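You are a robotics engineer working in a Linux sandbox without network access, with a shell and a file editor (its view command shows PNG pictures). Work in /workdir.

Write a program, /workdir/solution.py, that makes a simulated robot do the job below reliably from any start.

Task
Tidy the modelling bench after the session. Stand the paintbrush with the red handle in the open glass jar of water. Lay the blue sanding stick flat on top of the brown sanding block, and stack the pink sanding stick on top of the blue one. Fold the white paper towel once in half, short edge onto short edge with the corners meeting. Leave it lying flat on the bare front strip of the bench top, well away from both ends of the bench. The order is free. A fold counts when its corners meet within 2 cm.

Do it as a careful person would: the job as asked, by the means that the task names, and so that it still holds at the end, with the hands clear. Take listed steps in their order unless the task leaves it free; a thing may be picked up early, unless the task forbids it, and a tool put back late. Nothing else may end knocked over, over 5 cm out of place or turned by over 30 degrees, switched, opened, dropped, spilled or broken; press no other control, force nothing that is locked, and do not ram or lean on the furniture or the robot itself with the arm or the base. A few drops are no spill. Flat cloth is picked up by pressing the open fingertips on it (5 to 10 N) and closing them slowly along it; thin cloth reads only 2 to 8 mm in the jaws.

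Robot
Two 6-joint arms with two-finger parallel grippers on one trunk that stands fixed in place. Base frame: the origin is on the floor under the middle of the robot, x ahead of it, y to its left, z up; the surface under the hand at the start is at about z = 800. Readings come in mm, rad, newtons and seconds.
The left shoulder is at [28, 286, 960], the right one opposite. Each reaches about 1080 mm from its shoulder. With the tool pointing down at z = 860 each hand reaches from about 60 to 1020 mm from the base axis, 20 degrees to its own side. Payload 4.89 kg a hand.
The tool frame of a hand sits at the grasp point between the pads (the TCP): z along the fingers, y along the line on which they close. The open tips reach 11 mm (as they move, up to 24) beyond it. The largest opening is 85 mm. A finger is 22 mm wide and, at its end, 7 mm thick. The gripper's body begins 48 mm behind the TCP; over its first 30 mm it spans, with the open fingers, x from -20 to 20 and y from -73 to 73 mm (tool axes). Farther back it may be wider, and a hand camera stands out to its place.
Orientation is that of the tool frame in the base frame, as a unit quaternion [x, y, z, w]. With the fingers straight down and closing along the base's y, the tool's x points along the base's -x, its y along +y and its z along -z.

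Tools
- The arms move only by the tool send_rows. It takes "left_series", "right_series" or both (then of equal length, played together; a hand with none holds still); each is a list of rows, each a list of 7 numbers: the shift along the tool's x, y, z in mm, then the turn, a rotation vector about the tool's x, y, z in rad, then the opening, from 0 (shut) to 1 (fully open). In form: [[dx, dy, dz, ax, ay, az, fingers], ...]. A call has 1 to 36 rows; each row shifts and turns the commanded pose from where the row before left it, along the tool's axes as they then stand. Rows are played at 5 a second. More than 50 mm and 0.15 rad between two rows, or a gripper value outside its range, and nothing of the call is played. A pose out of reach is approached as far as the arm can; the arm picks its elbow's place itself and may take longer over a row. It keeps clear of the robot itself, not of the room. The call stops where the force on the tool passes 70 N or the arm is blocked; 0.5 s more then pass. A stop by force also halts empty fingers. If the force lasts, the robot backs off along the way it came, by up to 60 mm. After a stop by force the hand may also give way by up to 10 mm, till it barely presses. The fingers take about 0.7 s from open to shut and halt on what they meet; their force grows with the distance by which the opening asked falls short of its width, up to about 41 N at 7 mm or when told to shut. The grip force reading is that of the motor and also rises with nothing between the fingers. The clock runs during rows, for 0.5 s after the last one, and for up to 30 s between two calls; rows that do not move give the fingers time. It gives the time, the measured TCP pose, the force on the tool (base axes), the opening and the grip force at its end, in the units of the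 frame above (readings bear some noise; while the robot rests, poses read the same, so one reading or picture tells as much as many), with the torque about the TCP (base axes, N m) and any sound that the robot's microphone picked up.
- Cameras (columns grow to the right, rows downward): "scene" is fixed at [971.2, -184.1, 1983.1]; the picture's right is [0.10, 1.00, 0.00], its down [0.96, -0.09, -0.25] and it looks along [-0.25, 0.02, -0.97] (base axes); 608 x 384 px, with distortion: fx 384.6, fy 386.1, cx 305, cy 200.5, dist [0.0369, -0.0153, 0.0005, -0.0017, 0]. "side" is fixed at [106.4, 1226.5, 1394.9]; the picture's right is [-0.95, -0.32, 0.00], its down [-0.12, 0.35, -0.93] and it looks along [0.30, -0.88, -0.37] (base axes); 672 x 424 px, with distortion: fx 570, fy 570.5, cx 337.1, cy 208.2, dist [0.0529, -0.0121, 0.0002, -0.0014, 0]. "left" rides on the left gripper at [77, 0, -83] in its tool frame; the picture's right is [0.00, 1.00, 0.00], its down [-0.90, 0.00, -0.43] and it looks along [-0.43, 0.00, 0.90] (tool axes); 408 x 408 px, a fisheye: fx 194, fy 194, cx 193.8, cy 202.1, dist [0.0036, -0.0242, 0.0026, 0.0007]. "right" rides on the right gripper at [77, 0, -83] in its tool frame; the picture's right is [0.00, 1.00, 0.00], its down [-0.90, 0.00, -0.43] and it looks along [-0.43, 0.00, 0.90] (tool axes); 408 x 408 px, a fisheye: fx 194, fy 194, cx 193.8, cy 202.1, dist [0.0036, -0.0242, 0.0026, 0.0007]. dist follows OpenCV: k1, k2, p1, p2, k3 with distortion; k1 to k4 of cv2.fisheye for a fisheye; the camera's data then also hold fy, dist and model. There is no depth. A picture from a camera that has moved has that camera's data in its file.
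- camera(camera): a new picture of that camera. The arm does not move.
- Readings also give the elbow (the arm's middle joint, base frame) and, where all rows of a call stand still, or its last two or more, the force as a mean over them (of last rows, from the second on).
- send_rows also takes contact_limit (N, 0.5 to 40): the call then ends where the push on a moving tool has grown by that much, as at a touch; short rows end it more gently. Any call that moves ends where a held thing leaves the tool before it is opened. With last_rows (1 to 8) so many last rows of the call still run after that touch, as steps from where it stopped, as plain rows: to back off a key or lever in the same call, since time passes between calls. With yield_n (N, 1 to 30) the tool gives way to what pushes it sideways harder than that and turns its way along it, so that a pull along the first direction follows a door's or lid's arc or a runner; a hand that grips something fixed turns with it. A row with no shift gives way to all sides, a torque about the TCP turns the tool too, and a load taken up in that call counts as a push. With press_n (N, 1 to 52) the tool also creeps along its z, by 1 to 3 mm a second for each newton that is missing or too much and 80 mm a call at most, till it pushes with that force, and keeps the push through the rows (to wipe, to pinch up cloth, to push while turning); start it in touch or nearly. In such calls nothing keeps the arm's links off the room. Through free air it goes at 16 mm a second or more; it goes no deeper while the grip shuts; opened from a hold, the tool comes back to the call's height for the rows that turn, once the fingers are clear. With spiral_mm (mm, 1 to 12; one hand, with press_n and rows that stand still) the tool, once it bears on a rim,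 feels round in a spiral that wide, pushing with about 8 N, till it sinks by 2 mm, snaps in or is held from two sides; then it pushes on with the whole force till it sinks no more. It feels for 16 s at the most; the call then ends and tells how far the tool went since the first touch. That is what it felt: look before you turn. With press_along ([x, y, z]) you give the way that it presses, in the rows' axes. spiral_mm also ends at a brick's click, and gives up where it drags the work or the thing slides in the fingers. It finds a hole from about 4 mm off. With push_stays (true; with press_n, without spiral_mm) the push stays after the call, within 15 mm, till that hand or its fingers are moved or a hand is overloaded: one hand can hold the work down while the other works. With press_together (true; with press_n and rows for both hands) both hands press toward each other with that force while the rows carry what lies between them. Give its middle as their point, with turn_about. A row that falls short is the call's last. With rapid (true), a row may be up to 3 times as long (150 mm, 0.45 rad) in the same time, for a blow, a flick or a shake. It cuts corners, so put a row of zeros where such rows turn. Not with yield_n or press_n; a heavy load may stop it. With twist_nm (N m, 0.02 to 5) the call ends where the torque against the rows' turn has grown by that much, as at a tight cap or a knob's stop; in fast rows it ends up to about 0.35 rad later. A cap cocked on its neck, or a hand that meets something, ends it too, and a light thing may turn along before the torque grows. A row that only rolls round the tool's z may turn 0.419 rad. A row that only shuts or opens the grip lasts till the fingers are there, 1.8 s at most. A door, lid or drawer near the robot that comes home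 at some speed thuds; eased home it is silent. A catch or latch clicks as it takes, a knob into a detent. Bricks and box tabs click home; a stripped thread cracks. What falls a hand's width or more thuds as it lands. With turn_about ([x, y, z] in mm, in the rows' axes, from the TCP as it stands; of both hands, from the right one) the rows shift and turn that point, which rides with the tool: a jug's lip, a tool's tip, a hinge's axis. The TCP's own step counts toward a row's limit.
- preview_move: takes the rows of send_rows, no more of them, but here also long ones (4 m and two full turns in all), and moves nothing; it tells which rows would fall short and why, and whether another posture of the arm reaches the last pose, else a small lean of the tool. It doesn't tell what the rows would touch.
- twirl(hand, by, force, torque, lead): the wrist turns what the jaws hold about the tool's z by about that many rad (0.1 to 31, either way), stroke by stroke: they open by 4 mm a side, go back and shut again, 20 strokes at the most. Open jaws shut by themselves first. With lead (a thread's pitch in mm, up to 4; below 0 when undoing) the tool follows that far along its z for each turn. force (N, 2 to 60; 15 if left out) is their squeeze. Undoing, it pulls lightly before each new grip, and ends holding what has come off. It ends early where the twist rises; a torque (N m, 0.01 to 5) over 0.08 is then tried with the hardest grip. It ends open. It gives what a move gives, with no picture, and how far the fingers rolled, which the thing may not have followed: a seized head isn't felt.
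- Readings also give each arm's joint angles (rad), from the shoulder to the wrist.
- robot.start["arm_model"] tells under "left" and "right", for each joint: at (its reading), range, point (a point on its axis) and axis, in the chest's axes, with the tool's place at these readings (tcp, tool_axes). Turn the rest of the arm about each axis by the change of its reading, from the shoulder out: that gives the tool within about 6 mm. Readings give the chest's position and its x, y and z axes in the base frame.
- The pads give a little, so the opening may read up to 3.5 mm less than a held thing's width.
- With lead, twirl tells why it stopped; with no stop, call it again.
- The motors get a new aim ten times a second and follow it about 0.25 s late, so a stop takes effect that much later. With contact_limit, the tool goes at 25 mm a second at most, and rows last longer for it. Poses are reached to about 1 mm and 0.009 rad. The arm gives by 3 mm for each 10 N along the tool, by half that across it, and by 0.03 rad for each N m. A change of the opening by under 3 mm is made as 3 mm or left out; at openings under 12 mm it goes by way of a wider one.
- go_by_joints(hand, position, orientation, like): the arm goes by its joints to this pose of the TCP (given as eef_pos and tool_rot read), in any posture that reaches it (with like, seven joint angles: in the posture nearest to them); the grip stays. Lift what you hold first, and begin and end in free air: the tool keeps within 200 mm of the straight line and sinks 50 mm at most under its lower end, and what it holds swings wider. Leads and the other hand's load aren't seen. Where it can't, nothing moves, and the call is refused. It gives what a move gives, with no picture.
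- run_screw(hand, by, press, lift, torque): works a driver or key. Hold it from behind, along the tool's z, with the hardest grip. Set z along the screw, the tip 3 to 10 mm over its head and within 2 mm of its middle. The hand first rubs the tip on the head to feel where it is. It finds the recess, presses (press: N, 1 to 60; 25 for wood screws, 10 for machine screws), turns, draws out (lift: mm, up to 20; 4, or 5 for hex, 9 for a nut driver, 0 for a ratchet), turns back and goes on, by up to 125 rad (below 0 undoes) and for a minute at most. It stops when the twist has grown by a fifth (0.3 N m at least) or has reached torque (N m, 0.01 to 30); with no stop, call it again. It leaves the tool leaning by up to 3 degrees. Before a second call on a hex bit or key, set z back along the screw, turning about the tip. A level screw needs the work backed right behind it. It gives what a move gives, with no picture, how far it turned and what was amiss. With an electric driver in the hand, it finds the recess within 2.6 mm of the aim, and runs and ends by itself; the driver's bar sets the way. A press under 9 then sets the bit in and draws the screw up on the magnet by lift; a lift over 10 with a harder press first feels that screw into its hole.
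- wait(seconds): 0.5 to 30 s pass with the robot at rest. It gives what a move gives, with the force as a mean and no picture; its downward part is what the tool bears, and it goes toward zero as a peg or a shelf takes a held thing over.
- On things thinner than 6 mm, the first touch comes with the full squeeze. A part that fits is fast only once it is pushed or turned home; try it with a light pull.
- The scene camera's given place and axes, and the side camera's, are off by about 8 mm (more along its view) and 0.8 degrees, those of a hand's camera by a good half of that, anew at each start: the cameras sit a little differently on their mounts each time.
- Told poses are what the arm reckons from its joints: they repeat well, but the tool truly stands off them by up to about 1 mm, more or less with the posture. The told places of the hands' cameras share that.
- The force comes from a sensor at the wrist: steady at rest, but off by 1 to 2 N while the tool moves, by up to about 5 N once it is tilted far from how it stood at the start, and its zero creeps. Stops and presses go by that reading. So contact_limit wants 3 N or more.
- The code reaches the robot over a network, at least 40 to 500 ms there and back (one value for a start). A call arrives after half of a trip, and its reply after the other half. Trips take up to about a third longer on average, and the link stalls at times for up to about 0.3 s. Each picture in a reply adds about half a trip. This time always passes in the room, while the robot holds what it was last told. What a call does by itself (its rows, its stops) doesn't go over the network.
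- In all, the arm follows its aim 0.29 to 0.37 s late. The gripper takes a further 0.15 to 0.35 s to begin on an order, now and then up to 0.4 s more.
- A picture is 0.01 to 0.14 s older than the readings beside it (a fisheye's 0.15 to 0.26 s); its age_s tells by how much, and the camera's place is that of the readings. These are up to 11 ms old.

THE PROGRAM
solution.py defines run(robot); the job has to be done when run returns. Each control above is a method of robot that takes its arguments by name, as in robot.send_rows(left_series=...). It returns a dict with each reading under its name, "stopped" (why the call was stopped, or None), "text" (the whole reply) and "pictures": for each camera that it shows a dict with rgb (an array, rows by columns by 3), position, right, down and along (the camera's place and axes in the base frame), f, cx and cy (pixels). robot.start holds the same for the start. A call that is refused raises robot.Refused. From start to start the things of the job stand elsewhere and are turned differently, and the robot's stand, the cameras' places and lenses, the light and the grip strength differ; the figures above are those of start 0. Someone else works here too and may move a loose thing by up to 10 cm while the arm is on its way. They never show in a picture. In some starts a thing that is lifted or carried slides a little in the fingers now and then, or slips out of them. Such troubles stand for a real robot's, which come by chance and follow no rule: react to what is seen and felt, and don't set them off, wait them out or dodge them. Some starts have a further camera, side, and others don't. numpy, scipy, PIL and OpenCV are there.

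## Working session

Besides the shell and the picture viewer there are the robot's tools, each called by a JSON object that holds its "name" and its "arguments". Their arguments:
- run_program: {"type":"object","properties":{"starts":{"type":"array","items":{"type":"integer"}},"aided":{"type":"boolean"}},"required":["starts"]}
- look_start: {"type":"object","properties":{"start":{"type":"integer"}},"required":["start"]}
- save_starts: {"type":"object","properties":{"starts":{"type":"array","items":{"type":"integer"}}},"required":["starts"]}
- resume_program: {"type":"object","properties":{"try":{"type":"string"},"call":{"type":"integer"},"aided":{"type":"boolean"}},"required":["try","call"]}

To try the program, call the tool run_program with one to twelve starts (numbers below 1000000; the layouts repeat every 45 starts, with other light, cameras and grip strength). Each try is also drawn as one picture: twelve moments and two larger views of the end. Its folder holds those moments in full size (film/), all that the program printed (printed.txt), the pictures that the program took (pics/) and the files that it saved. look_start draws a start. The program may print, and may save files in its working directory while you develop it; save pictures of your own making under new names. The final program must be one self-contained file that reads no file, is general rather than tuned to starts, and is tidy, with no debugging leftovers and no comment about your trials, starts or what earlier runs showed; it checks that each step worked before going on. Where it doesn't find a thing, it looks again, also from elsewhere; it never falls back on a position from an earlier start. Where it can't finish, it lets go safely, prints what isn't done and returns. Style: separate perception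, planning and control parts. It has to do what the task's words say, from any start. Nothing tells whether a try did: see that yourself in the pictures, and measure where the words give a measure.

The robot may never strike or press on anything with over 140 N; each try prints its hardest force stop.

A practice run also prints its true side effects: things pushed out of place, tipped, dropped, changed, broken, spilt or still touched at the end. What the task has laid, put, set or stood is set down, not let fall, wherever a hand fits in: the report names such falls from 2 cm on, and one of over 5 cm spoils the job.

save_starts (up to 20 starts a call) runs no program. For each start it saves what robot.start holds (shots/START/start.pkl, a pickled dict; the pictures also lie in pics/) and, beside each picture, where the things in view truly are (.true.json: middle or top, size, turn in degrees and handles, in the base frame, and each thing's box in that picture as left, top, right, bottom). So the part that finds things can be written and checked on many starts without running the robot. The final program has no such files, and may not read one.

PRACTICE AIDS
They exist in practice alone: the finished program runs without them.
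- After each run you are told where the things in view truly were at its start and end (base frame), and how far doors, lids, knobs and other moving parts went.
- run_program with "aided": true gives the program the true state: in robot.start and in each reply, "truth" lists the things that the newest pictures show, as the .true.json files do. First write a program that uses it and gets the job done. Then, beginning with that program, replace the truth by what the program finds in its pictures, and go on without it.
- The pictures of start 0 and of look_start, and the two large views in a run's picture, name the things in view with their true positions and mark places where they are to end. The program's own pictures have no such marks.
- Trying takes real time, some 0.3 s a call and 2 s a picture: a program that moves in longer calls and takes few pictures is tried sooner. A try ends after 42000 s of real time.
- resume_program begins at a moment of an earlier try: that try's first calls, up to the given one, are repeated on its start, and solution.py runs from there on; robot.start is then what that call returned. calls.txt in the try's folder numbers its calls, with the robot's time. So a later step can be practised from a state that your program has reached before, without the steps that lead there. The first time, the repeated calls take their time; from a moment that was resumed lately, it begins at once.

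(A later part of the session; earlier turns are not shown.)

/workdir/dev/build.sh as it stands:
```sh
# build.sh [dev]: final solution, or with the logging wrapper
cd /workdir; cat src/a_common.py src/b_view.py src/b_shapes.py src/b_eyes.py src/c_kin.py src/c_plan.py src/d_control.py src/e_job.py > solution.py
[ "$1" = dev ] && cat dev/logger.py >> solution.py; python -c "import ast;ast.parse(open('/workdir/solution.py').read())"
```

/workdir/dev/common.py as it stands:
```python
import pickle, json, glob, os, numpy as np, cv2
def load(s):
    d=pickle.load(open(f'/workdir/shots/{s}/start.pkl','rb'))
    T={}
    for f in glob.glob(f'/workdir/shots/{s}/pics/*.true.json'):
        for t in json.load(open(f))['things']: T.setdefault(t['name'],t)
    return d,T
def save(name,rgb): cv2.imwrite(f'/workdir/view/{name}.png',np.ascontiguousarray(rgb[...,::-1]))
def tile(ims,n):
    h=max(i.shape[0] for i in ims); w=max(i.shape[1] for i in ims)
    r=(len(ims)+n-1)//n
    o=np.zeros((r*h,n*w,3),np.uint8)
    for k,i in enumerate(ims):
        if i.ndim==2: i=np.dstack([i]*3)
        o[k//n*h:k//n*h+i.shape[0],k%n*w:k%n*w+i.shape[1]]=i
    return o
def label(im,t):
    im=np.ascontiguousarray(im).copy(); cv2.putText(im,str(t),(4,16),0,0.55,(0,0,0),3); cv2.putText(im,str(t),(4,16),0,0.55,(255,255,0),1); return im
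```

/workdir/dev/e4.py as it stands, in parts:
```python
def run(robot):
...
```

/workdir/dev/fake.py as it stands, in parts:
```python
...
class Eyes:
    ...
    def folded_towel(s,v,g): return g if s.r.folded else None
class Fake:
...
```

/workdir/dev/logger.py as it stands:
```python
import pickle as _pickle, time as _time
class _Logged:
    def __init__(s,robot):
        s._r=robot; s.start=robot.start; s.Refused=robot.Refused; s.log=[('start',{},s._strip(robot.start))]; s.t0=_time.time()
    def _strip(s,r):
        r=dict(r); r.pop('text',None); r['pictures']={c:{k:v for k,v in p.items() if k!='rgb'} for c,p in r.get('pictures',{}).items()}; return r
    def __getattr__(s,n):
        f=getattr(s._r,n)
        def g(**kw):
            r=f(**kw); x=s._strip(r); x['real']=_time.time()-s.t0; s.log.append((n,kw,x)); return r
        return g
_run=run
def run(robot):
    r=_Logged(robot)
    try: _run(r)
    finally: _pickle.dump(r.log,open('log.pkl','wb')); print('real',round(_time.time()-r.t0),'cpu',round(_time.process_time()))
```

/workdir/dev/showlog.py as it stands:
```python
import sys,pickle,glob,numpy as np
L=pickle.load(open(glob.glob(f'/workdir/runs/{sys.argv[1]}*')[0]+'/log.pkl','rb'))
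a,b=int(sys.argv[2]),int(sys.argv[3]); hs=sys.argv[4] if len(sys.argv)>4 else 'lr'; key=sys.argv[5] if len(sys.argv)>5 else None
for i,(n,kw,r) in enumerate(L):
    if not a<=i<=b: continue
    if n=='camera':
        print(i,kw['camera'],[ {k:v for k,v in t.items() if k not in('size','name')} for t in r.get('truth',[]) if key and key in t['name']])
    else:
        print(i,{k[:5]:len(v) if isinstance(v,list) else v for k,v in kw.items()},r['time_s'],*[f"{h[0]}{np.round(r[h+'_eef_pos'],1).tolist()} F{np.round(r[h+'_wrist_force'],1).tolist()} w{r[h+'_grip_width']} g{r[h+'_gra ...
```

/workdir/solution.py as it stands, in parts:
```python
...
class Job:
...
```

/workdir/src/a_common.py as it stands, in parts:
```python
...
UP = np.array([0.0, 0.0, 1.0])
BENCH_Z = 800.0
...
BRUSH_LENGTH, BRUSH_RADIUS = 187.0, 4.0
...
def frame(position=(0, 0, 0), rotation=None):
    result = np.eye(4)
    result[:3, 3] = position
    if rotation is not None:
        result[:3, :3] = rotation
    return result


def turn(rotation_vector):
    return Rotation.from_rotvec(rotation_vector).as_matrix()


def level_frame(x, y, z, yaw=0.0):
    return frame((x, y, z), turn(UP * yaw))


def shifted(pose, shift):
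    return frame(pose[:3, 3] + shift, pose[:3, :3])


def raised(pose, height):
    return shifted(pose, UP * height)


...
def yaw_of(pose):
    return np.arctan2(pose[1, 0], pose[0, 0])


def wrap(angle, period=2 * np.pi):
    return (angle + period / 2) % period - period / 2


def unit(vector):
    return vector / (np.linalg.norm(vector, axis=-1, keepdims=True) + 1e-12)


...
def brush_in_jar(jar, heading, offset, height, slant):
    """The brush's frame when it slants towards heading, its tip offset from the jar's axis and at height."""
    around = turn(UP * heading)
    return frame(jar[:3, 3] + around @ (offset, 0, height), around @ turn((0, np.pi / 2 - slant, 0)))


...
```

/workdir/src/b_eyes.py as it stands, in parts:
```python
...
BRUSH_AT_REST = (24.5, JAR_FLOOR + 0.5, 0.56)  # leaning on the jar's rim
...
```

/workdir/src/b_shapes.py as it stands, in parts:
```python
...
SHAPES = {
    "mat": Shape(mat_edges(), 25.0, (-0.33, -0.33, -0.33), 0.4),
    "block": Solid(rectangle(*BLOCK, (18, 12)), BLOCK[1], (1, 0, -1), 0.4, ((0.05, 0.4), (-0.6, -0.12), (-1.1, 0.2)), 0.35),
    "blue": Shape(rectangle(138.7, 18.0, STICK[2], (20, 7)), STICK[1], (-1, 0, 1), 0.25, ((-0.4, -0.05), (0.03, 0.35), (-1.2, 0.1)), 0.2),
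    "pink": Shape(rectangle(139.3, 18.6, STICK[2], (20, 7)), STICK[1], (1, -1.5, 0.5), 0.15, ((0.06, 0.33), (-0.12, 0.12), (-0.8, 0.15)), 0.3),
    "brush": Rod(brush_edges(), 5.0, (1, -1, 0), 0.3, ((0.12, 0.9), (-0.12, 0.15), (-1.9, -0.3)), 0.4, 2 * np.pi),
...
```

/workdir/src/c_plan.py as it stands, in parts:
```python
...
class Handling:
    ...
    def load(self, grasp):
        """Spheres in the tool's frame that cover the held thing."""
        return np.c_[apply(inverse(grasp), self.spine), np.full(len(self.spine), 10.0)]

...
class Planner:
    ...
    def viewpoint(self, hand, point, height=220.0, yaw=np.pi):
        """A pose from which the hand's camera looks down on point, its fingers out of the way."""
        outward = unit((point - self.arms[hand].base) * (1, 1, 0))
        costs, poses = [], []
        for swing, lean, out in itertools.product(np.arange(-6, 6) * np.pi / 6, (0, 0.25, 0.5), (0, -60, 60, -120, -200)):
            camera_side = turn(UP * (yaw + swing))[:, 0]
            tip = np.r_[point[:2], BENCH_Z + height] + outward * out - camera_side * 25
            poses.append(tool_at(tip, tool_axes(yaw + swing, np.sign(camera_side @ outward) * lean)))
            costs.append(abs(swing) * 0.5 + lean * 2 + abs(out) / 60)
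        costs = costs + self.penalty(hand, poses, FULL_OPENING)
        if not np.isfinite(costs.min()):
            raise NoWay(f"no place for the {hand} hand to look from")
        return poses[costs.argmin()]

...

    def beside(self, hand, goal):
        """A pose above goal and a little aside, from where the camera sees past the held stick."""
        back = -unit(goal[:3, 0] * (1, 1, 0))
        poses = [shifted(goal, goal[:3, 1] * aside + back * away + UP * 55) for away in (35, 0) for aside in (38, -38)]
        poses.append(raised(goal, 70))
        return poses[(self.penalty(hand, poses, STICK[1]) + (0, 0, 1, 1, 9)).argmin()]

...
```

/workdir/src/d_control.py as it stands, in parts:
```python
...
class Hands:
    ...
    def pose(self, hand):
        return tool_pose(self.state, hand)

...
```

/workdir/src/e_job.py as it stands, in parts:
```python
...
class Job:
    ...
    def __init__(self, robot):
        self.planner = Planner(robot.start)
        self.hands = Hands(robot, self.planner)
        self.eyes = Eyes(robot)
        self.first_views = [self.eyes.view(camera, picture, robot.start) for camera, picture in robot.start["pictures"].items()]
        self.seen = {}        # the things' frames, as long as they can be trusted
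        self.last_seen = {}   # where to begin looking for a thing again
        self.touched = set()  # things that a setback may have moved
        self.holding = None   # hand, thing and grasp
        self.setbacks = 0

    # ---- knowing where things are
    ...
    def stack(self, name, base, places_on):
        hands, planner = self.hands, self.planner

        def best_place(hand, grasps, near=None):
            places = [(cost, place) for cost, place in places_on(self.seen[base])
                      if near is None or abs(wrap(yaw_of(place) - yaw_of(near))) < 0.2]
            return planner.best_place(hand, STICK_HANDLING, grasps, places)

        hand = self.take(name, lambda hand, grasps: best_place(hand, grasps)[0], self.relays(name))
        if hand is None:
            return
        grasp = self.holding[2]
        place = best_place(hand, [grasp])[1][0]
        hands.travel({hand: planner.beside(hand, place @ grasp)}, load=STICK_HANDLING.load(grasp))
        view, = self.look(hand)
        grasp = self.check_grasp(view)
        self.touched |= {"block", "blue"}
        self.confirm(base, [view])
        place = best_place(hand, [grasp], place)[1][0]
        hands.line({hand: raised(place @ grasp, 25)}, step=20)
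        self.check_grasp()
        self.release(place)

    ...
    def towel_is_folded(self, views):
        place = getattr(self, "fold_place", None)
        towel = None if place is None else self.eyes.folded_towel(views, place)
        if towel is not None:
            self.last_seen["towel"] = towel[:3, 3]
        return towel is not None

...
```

```bash
cd /workdir/dev && cat > t17.py <<'E'
from fake import *
import fake
orig=Job.inspect
def insp(s,p):
    try: return orig(s,p)
    except Trouble as e: print('  inspect',np.round(p),e,np.round(s.hands.pose('left')[:3,3]),np.round(s.hands.pose('right')[:3,3]),np.round(s.planner.jar[:3,3])); raise
Job.inspect=insp
f=Fake(int(sys.argv[1])); run(f)
E
python t17.py 28 | head -20
```

```text
  inspect [ 278. -433.  842.] no place for the right hand to look from [ 400.  520. 1070.] [412. -18. 994.] [ 278. -433.  800.]
  inspect [ 278. -433.  842.] no place for the right hand to look from [ 400.  520. 1070.] [ 412. -548.  994.] [ 278. -433.  800.]
  inspect [ 278. -433.  842.] no place for the right hand to look from [ 400.  520. 1070.] [ 412. -288.  994.] [ 278. -433.  800.]
  inspect [ 278. -433.  842.] no place for the right hand to look from [ 400.  520. 1070.] [ 672. -348.  994.] [ 278. -433.  800.]
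  inspect [ 278. -433.  842.] no place for the right hand to look from [ 400.  520. 1070.] [412. -18. 994.] [ 278. -433.  800.]
  inspect [ 278. -433.  842.] no place for the right hand to look from [ 400.  520. 1070.] [672. -18. 994.] [ 278. -433.  800.]
the jar cannot be found
Not done: standing the red brush in the jar
```

```bash
cd /workdir && python - <<'E'
import re
p='src/c_plan.py'; s=open(p).read()
s=s.replace("""        for swing, lean, out in itertools.product(np.arange(-6, 6) * np.pi / 6, (0, 0.25, 0.5), (0, -60, 60, -120, -200)):
            camera_side = turn(UP * (yaw + swing))[:, 0]
            tip = np.r_[point[:2], BENCH_Z + height] + outward * out - camera_side * 25
""","""        for swing, lean, out, up in itertools.product(np.arange(-6, 6) * np.pi / 6, (0, 0.25, 0.5), (0, -60, 60, -120, 120, -200), (0, 60)):
            camera_side = turn(UP * (yaw + swing))[:, 0]
            tip = np.r_[point[:2], BENCH_Z + height + up] + outward * out - camera_side * 25
""").replace("costs.append(abs(swing) * 0.5 + lean * 2 + abs(out) / 60)","costs.append(abs(swing) * 0.5 + lean * 2 + (abs(out) + up) / 60)")
open(p,'w').write(s)
p='src/e_job.py'; s=open(p).read()
s=s.replace("""        self.holding = None   # hand, thing and grasp
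""","""        self.holding = None   # hand, thing and grasp
        self.fold_place = None
""").replace("""        place = getattr(self, "fold_place", None)
        towel = None if place is None else self.eyes.folded_towel(views, place)
""","""        towel = None if self.fold_place is None else self.eyes.folded_towel(views, self.fold_place)
""")
open(p,'w').write(s)
E
cd dev; python fake.py 28 0 5; cd ..; sh dev/build.sh dev
```

```text
28 1.2s sim 173s pics 45 blR piR brR The bench is tidy.
0 1.2s sim 213s pics 50 blR piL piR brR The bench is tidy.
5 1.2s sim 174s pics 45 blR piR brR The bench is tidy.
```

{"name": "run_program", "arguments": {"starts": [0,2,28], "aided": true}}

```text
start 0: the program ran to its end; ended at 1255 s after 627 calls; force stops 0; side effects: rinse jar was pushed out of place; picture: runs/011_start0/film.png
truly, at the start (base frame, mm): wide brush middle [520.0, -399.0, 804.0], turned 165.0 degrees; rinse jar middle [661.0, -426.0, 837.0], turned -100.0 degrees; medium sanding stick middle [467.0, 245.0, 804.0], turned 130.0 degrees; coarse sanding block middle [967.0, -163.0, 817.0], turned -157.0 degrees; fine sanding stick middle [528.0, 447.0, 804.0], turned 157.0 degrees; paper towel middle [570.0, 0.0, 801.0], its own corners [[436.0, -86.0, 803.0], [714.0, -69.0, 804.0], [705.0, 86.0, 800.0], [426.0, 69.0, 803.0]], 100% lying open; bench front top [545.0, -50.0, 800.0], turned -90.0 degrees; booth fan switch middle [804.0, -536.0, 831.0], turned to -13.0 degrees (shut -13.0, open 13.0); booth light switch middle [804.0, -564.0, 831.0], turned to -13.0 degrees (shut -13.0, open 13.0); round brush middle [801.0, -444.0, 804.0], turned 4.0 degrees; fine brush middle [810.0, -477.0, 804.0], turned 7.0 degrees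; display base middle [780.0, -325.0, 810.0], turned -90.0 degrees; twin booster model middle [803.0, 47.0, 818.0], turned -126.0 degrees; unpainted model wing middle [750.0, 375.0, 802.0], turned -95.0 degrees; black clamp handle middle [825.0, 305.0, 807.0], turned to -0.0 degrees (shut 0.0, open 40.0); spring clamp middle [837.0, 317.0, 807.0], turned -52.0 degrees
truly, at the end (base frame, mm): wide brush middle [591.0, -486.0, 883.0], turned 19.0 degrees; rinse jar middle [613.0, -475.0, 837.0], turned -63.0 degrees; medium sanding stick middle [544.0, 169.0, 804.0], turned -180.0 degrees; coarse sanding block middle [967.0, -163.0, 817.0], turned -157.0 degrees; fine sanding stick middle [528.0, 447.0, 804.0], turned 157.0 degrees; paper towel middle [542.0, 0.0, 801.0], its own corners [[484.0, -84.0, 804.0], [480.0, -80.0, 800.0], [472.0, 75.0, 800.0], [471.0, 71.0, 804.0]], 47% lying open; bench front top [545.0, -50.0, 800.0], turned -90.0 degrees; paint shaker plug middle [550.0, 803.0, 880.0], turned 0.0 degrees; vice screw bar middle [395.0, -840.0, 846.0], turned to 0.0 degrees (shut 0.0, open 200.0); vice jaw middle [482.0, -840.0, 850.0], slid to 0.0 (shut 0.0, open 80.0); paint shaker cord middle [666.0, 704.0, 807.0]; stirring stick middle [715.0, 470.0, 801.0], turned -87.0 degrees; reflector lamp plug middle [665.0, 803.0, 880.0], turned 0.0 degrees
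truly, parts that move: booth fan switch turns from -13 (shut) to 13 (open) degrees: -13 at the start, -13 to -13 on the way, -13 at the end; booth light switch turns from -13 (shut) to 13 (open) degrees: -13 at the start, -13 to -13 on the way, -13 at the end; black clamp handle turns from 0 (shut) to 40 (open) degrees: -0 at the start, -0 to -0 on the way, -0 at the end; daylight lamp switch turns from -13 (shut) to 13 (open) degrees: 13 at the start, 13 to 13 on the way, 13 at the end; vice jaw slides from 0 (shut) to 80 (open) mm: 0 at the start, 0 to 0 on the way, 0 at the end; vice screw bar turns from 0 (shut) to 200 (open) degrees: 0 at the start, 0 to 0 on the way, 0 at the end; shaker switch turns from -13 (shut) to 13 (open) degrees: -13 at the start, -13 to -13 on the way, -13 at the end; shaker jar holder turns from -50 (shut) to 50 (open) degrees: 0 at the start, 0 to 0 on the way, 0 at the end
Setback: the sanding block is not where it was
Setback: the sanding block is not where it was
Setback: the sanding block is not where it was
Setback: the sanding block is not where it was
Setback: the sanding block is not where it was
Setback: the sanding block is not where it was
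Setback: the sanding block is not where it was
Setback: the sanding block is not where it was
Setback: the sanding block is not where it was
Setback: the sanding block is not where it was
Setback: the sanding block is not where it was
Setback: the sanding block is not where it was
Setback: the sanding block is not where it was
Setback: the sanding block is not where it was
Setback: the sanding block is not where it was
Setback: the sanding block is not where it was
Setback: the sanding block is not where it was
Setback: the sanding block is not where it was
Setback: the red brush is not where it was
Setback: the red brush is not where it was
Setback: the red brush is not where it was
Setback: the red brush is not where it was
Setback: the red brush is not where it was
Setback: the red brush is not where it was
Setback: the red brush is not where it was
Setback: the red brush is not where it was
Setback: the red brush is not where it was
Not done: stacking the sanding sticks on the block; standing the red brush in the jar
real 5764 cpu 55

start 2: the program ran to its end; ended at 885 s after 413 calls; force stops 0; side effects: rinse jar tipped; spilled 89 ml or g; rinse jar was pushed out of place; something was spilt; picture: runs/011_start2/film.png
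truly, at the start (base frame, mm): wide brush middle [471.0, -525.0, 804.0], turned 105.0 degrees; rinse jar middle [505.0, -261.0, 837.0], turned 9.0 degrees; medium sanding stick middle [540.0, 305.0, 804.0], turned -174.0 degrees; coarse sanding block middle [769.0, -172.0, 817.0], turned -15.0 degrees; fine sanding stick middle [336.0, 405.0, 804.0], turned 120.0 degrees; paper towel middle [470.0, -50.0, 801.0], its own corners [[336.0, -136.0, 803.0], [614.0, -119.0, 804.0], [605.0, 36.0, 800.0], [326.0, 19.0, 803.0]], 100% lying open; bench front top [445.0, -100.0, 800.0], turned -90.0 degrees; display base middle [680.0, -375.0, 810.0], turned -90.0 degrees; round brush middle [701.0, -494.0, 804.0], turned 4.0 degrees; fine brush middle [710.0, -527.0, 804.0], turned 7.0 degrees; booth light switch middle [703.0, -614.0, 831.0], turned to -13.0 degrees (shut -13.0, open 13.0); thinner cap middle [985.0, -455.0, 918.0], turned -80.0 degrees; cement brush cap middle [975.0, -375.0, 831.0], turned -98.0 degrees; twin booster model middle [703.0, -4.0, 818.0], turned -126.0 degrees
truly, at the end (base frame, mm): wide brush middle [444.0, -220.0, 804.0], turned 44.0 degrees; rinse jar middle [473.0, -293.0, 830.0], turned 105.0 degrees; medium sanding stick middle [769.0, -172.0, 836.0], turned -14.0 degrees; coarse sanding block middle [769.0, -172.0, 817.0], turned -14.0 degrees; fine sanding stick middle [769.0, -171.0, 844.0], turned 164.0 degrees; paper towel middle [441.0, -49.0, 802.0], its own corners [[381.0, -131.0, 804.0], [378.0, -128.0, 800.0], [372.0, 27.0, 800.0], [372.0, 23.0, 804.0]], 48% lying open; bench front top [445.0, -100.0, 800.0], turned -90.0 degrees; paint shaker cord middle [566.0, 654.0, 807.0]; stirring stick middle [615.0, 420.0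, 801.0], turned -87.0 degrees; shaker switch middle [698.0, 516.0, 832.0], turned to -13.0 degrees (shut -13.0, open 13.0); reflector lamp cord middle [608.0, 709.0, 809.0]; coarse sanding stick middle [675.0, 470.0, 804.0], turned -93.0 degrees; booth fan switch middle [703.0, -586.0, 831.0], turned to -13.0 degrees (shut -13.0, open 13.0); round brush middle [701.0, -494.0, 804.0], turned 4.0 degrees; fine brush middle [710.0, -527.0, 804.0], turned 7.0 degrees; unpainted model wing middle [650.0, 325.0, 802.0], turned -95.0 degrees
truly, parts that move: booth light switch turns from -13 (shut) to 13 (open) degrees: -13 at the start, -13 to -13 on the way, -13 at the end; black clamp handle turns from 0 (shut) to 40 (open) degrees: -0 at the start, -0 to -0 on the way, -0 at the end; booth fan switch turns from -13 (shut) to 13 (open) degrees: -13 at the start, -13 to -13 on the way, -13 at the end; shaker switch turns from -13 (shut) to 13 (open) degrees: -13 at the start, -13 to -13 on the way, -13 at the end; daylight lamp switch turns from -13 (shut) to 13 (open) degrees: 13 at the start, 13 to 13 on the way, 13 at the end; shaker jar holder turns from -50 (shut) to 50 (open) degrees: 0 at the start, 0 to 0 on the way, 0 at the end; vice jaw slides from 0 (shut) to 80 (open) mm: 0 at the start, 0 to 0 on the way, 0 at the end; vice screw bar turns from 0 (shut) to 200 (open) degrees: 0 at the start, 0 to 0 on the way, 0 at the end
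Setback: the sanding block is not where it was
Setback: the sanding block is not where it was
Setback: the sanding block is not where it was
Setback: the sanding block is not where it was
Setback: the sanding block is not where it was
Setback: the sanding block is not where it was
the blue sanding stick cannot be found
Setback: the red brush is not where it was
Setback: the right hand fell short
Setback: the red brush is not where it was
Setback: the right hand fell short
Setback: the red brush is not where it was
Setback: the red brush is not where it was
Setback: the jar is not where it was
Setback: a finger came down on something
Setback: a finger came down on something
Not done: stacking the sanding sticks on the block; standing the red brush in the jar
real 3845 cpu 46

start 28: the program ran to its end; ended at 1291 s after 622 calls; force stops 0; side effects: rinse jar was pushed out of place; picture: runs/011_start28/film.png
truly, at the start (base frame, mm): wide brush middle [288.0, -199.0, 804.0], turned 89.0 degrees; rinse jar middle [278.0, -433.0, 837.0], turned 100.0 degrees; medium sanding stick middle [388.0, 454.0, 804.0], turned -79.0 degrees; coarse sanding block middle [764.0, -163.0, 817.0], turned -115.0 degrees; fine sanding stick middle [339.0, 223.0, 804.0], turned -156.0 degrees; paper towel middle [420.0, 0.0, 801.0], its own corners [[286.0, -86.0, 803.0], [564.0, -69.0, 804.0], [555.0, 86.0, 800.0], [276.0, 69.0, 803.0]], 100% lying open; bench front top [395.0, -50.0, 800.0], turned -90.0 degrees; twin booster model middle [653.0, 47.0, 818.0], turned -126.0 degrees; display base middle [630.0, -325.0, 810.0], turned -90.0 degrees; round brush middle [651.0, -444.0, 804.0], turned 4.0 degrees; booth fan switch middle [654.0, -536.0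, 831.0], turned to -13.0 degrees (shut -13.0, open 13.0); fine brush middle [660.0, -477.0, 804.0], turned 7.0 degrees; curled sandpaper middle [710.0, 23.0, 804.0], its own corners [[710.0, 52.0, 802.0], [684.0, 12.0, 802.0], [711.0, -5.0, 802.0], [737.0, 35.0, 802.0]], 100% lying open; black clamp handle middle [675.0, 305.0, 807.0], turned to -0.0 degrees (shut 0.0, open 40.0); booth light switch middle [654.0, -564.0, 831.0], turned to -13.0 degrees (shut -13.0, open 13.0); spring clamp middle [687.0, 317.0, 807.0], turned -52.0 degrees
truly, at the end (base frame, mm): wide brush middle [317.0, -476.0, 883.0], turned -178.0 degrees; rinse jar middle [292.0, -475.0, 837.0], turned -88.0 degrees; medium sanding stick middle [446.0, 170.0, 804.0], turned 0.0 degrees; coarse sanding block middle [764.0, -163.0, 817.0], turned -115.0 degrees; fine sanding stick middle [339.0, 223.0, 804.0], turned -156.0 degrees; paper towel middle [393.0, -2.0, 801.0], its own corners [[335.0, -86.0, 804.0], [332.0, -81.0, 800.0], [326.0, 74.0, 800.0], [322.0, 68.0, 804.0]], 48% lying open; bench front top [395.0, -50.0, 800.0], turned -90.0 degrees; stirring stick middle [565.0, 470.0, 801.0], turned -87.0 degrees; paint shaker cord middle [516.0, 704.0, 807.0]; shaker switch middle [648.0, 566.0, 832.0], turned to -13.0 degrees (shut -13.0, open 13.0); coarse sanding stick middle [625.0, 520.0, 804.0], turned -93.0 degrees; booth fan switch middle [654.0, -536.0, 831.0], turned to -13.0 degrees (shut -13.0, open 13.0); booth light switch middle [654.0, -564.0, 831.0], turned to -13.0 degrees (shut -13.0, open 13.0); reflector lamp plug middle [515.0, 803.0, 880.0], turned 0.0 degrees; unpainted model wing middle [600.0, 375.0, 802.0], turned -95.0 degrees; fine brush middle [660.0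, -477.0, 804.0], turned 7.0 degrees
truly, parts that move: booth fan switch turns from -13 (shut) to 13 (open) degrees: -13 at the start, -13 to -13 on the way, -13 at the end; black clamp handle turns from 0 (shut) to 40 (open) degrees: -0 at the start, -0 to -0 on the way, -0 at the end; booth light switch turns from -13 (shut) to 13 (open) degrees: -13 at the start, -13 to -13 on the way, -13 at the end; shaker switch turns from -13 (shut) to 13 (open) degrees: -13 at the start, -13 to -13 on the way, -13 at the end; shaker jar holder turns from -50 (shut) to 50 (open) degrees: 0 at the start, 0 to 0 on the way, 0 at the end; vice jaw slides from 0 (shut) to 80 (open) mm: 0 at the start, 0 to 0 on the way, 0 at the end; vice screw bar turns from 0 (shut) to 200 (open) degrees: 0 at the start, 0 to 0 on the way, 0 at the end
Setback: the sanding block is not where it was
Setback: the sanding block is not where it was
Setback: the sanding block is not where it was
Setback: the sanding block is not where it was
Setback: the sanding block is not where it was
Setback: the sanding block is not where it was
Setback: the sanding block is not where it was
Setback: the sanding block is not where it was
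Setback: the sanding block is not where it was
Setback: the sanding block is not where it was
Setback: the sanding block is not where it was
Setback: the sanding block is not where it was
Setback: the sanding block is not where it was
Setback: the sanding block is not where it was
Setback: the sanding block is not where it was
Setback: the sanding block is not where it was
Setback: the sanding block is not where it was
Setback: the sanding block is not where it was
Setback: the red brush is not where it was
Setback: the red brush is not where it was
Setback: the red brush is not where it was
Setback: the red brush is not where it was
Setback: the red brush is not where it was
Setback: the red brush is not where it was
Setback: the red brush is not where it was
Setback: the red brush is not where it was
Setback: the red brush is not where it was
Not done: stacking the sanding sticks on the block; standing the red brush in the jar
real 6361 cpu 54
```

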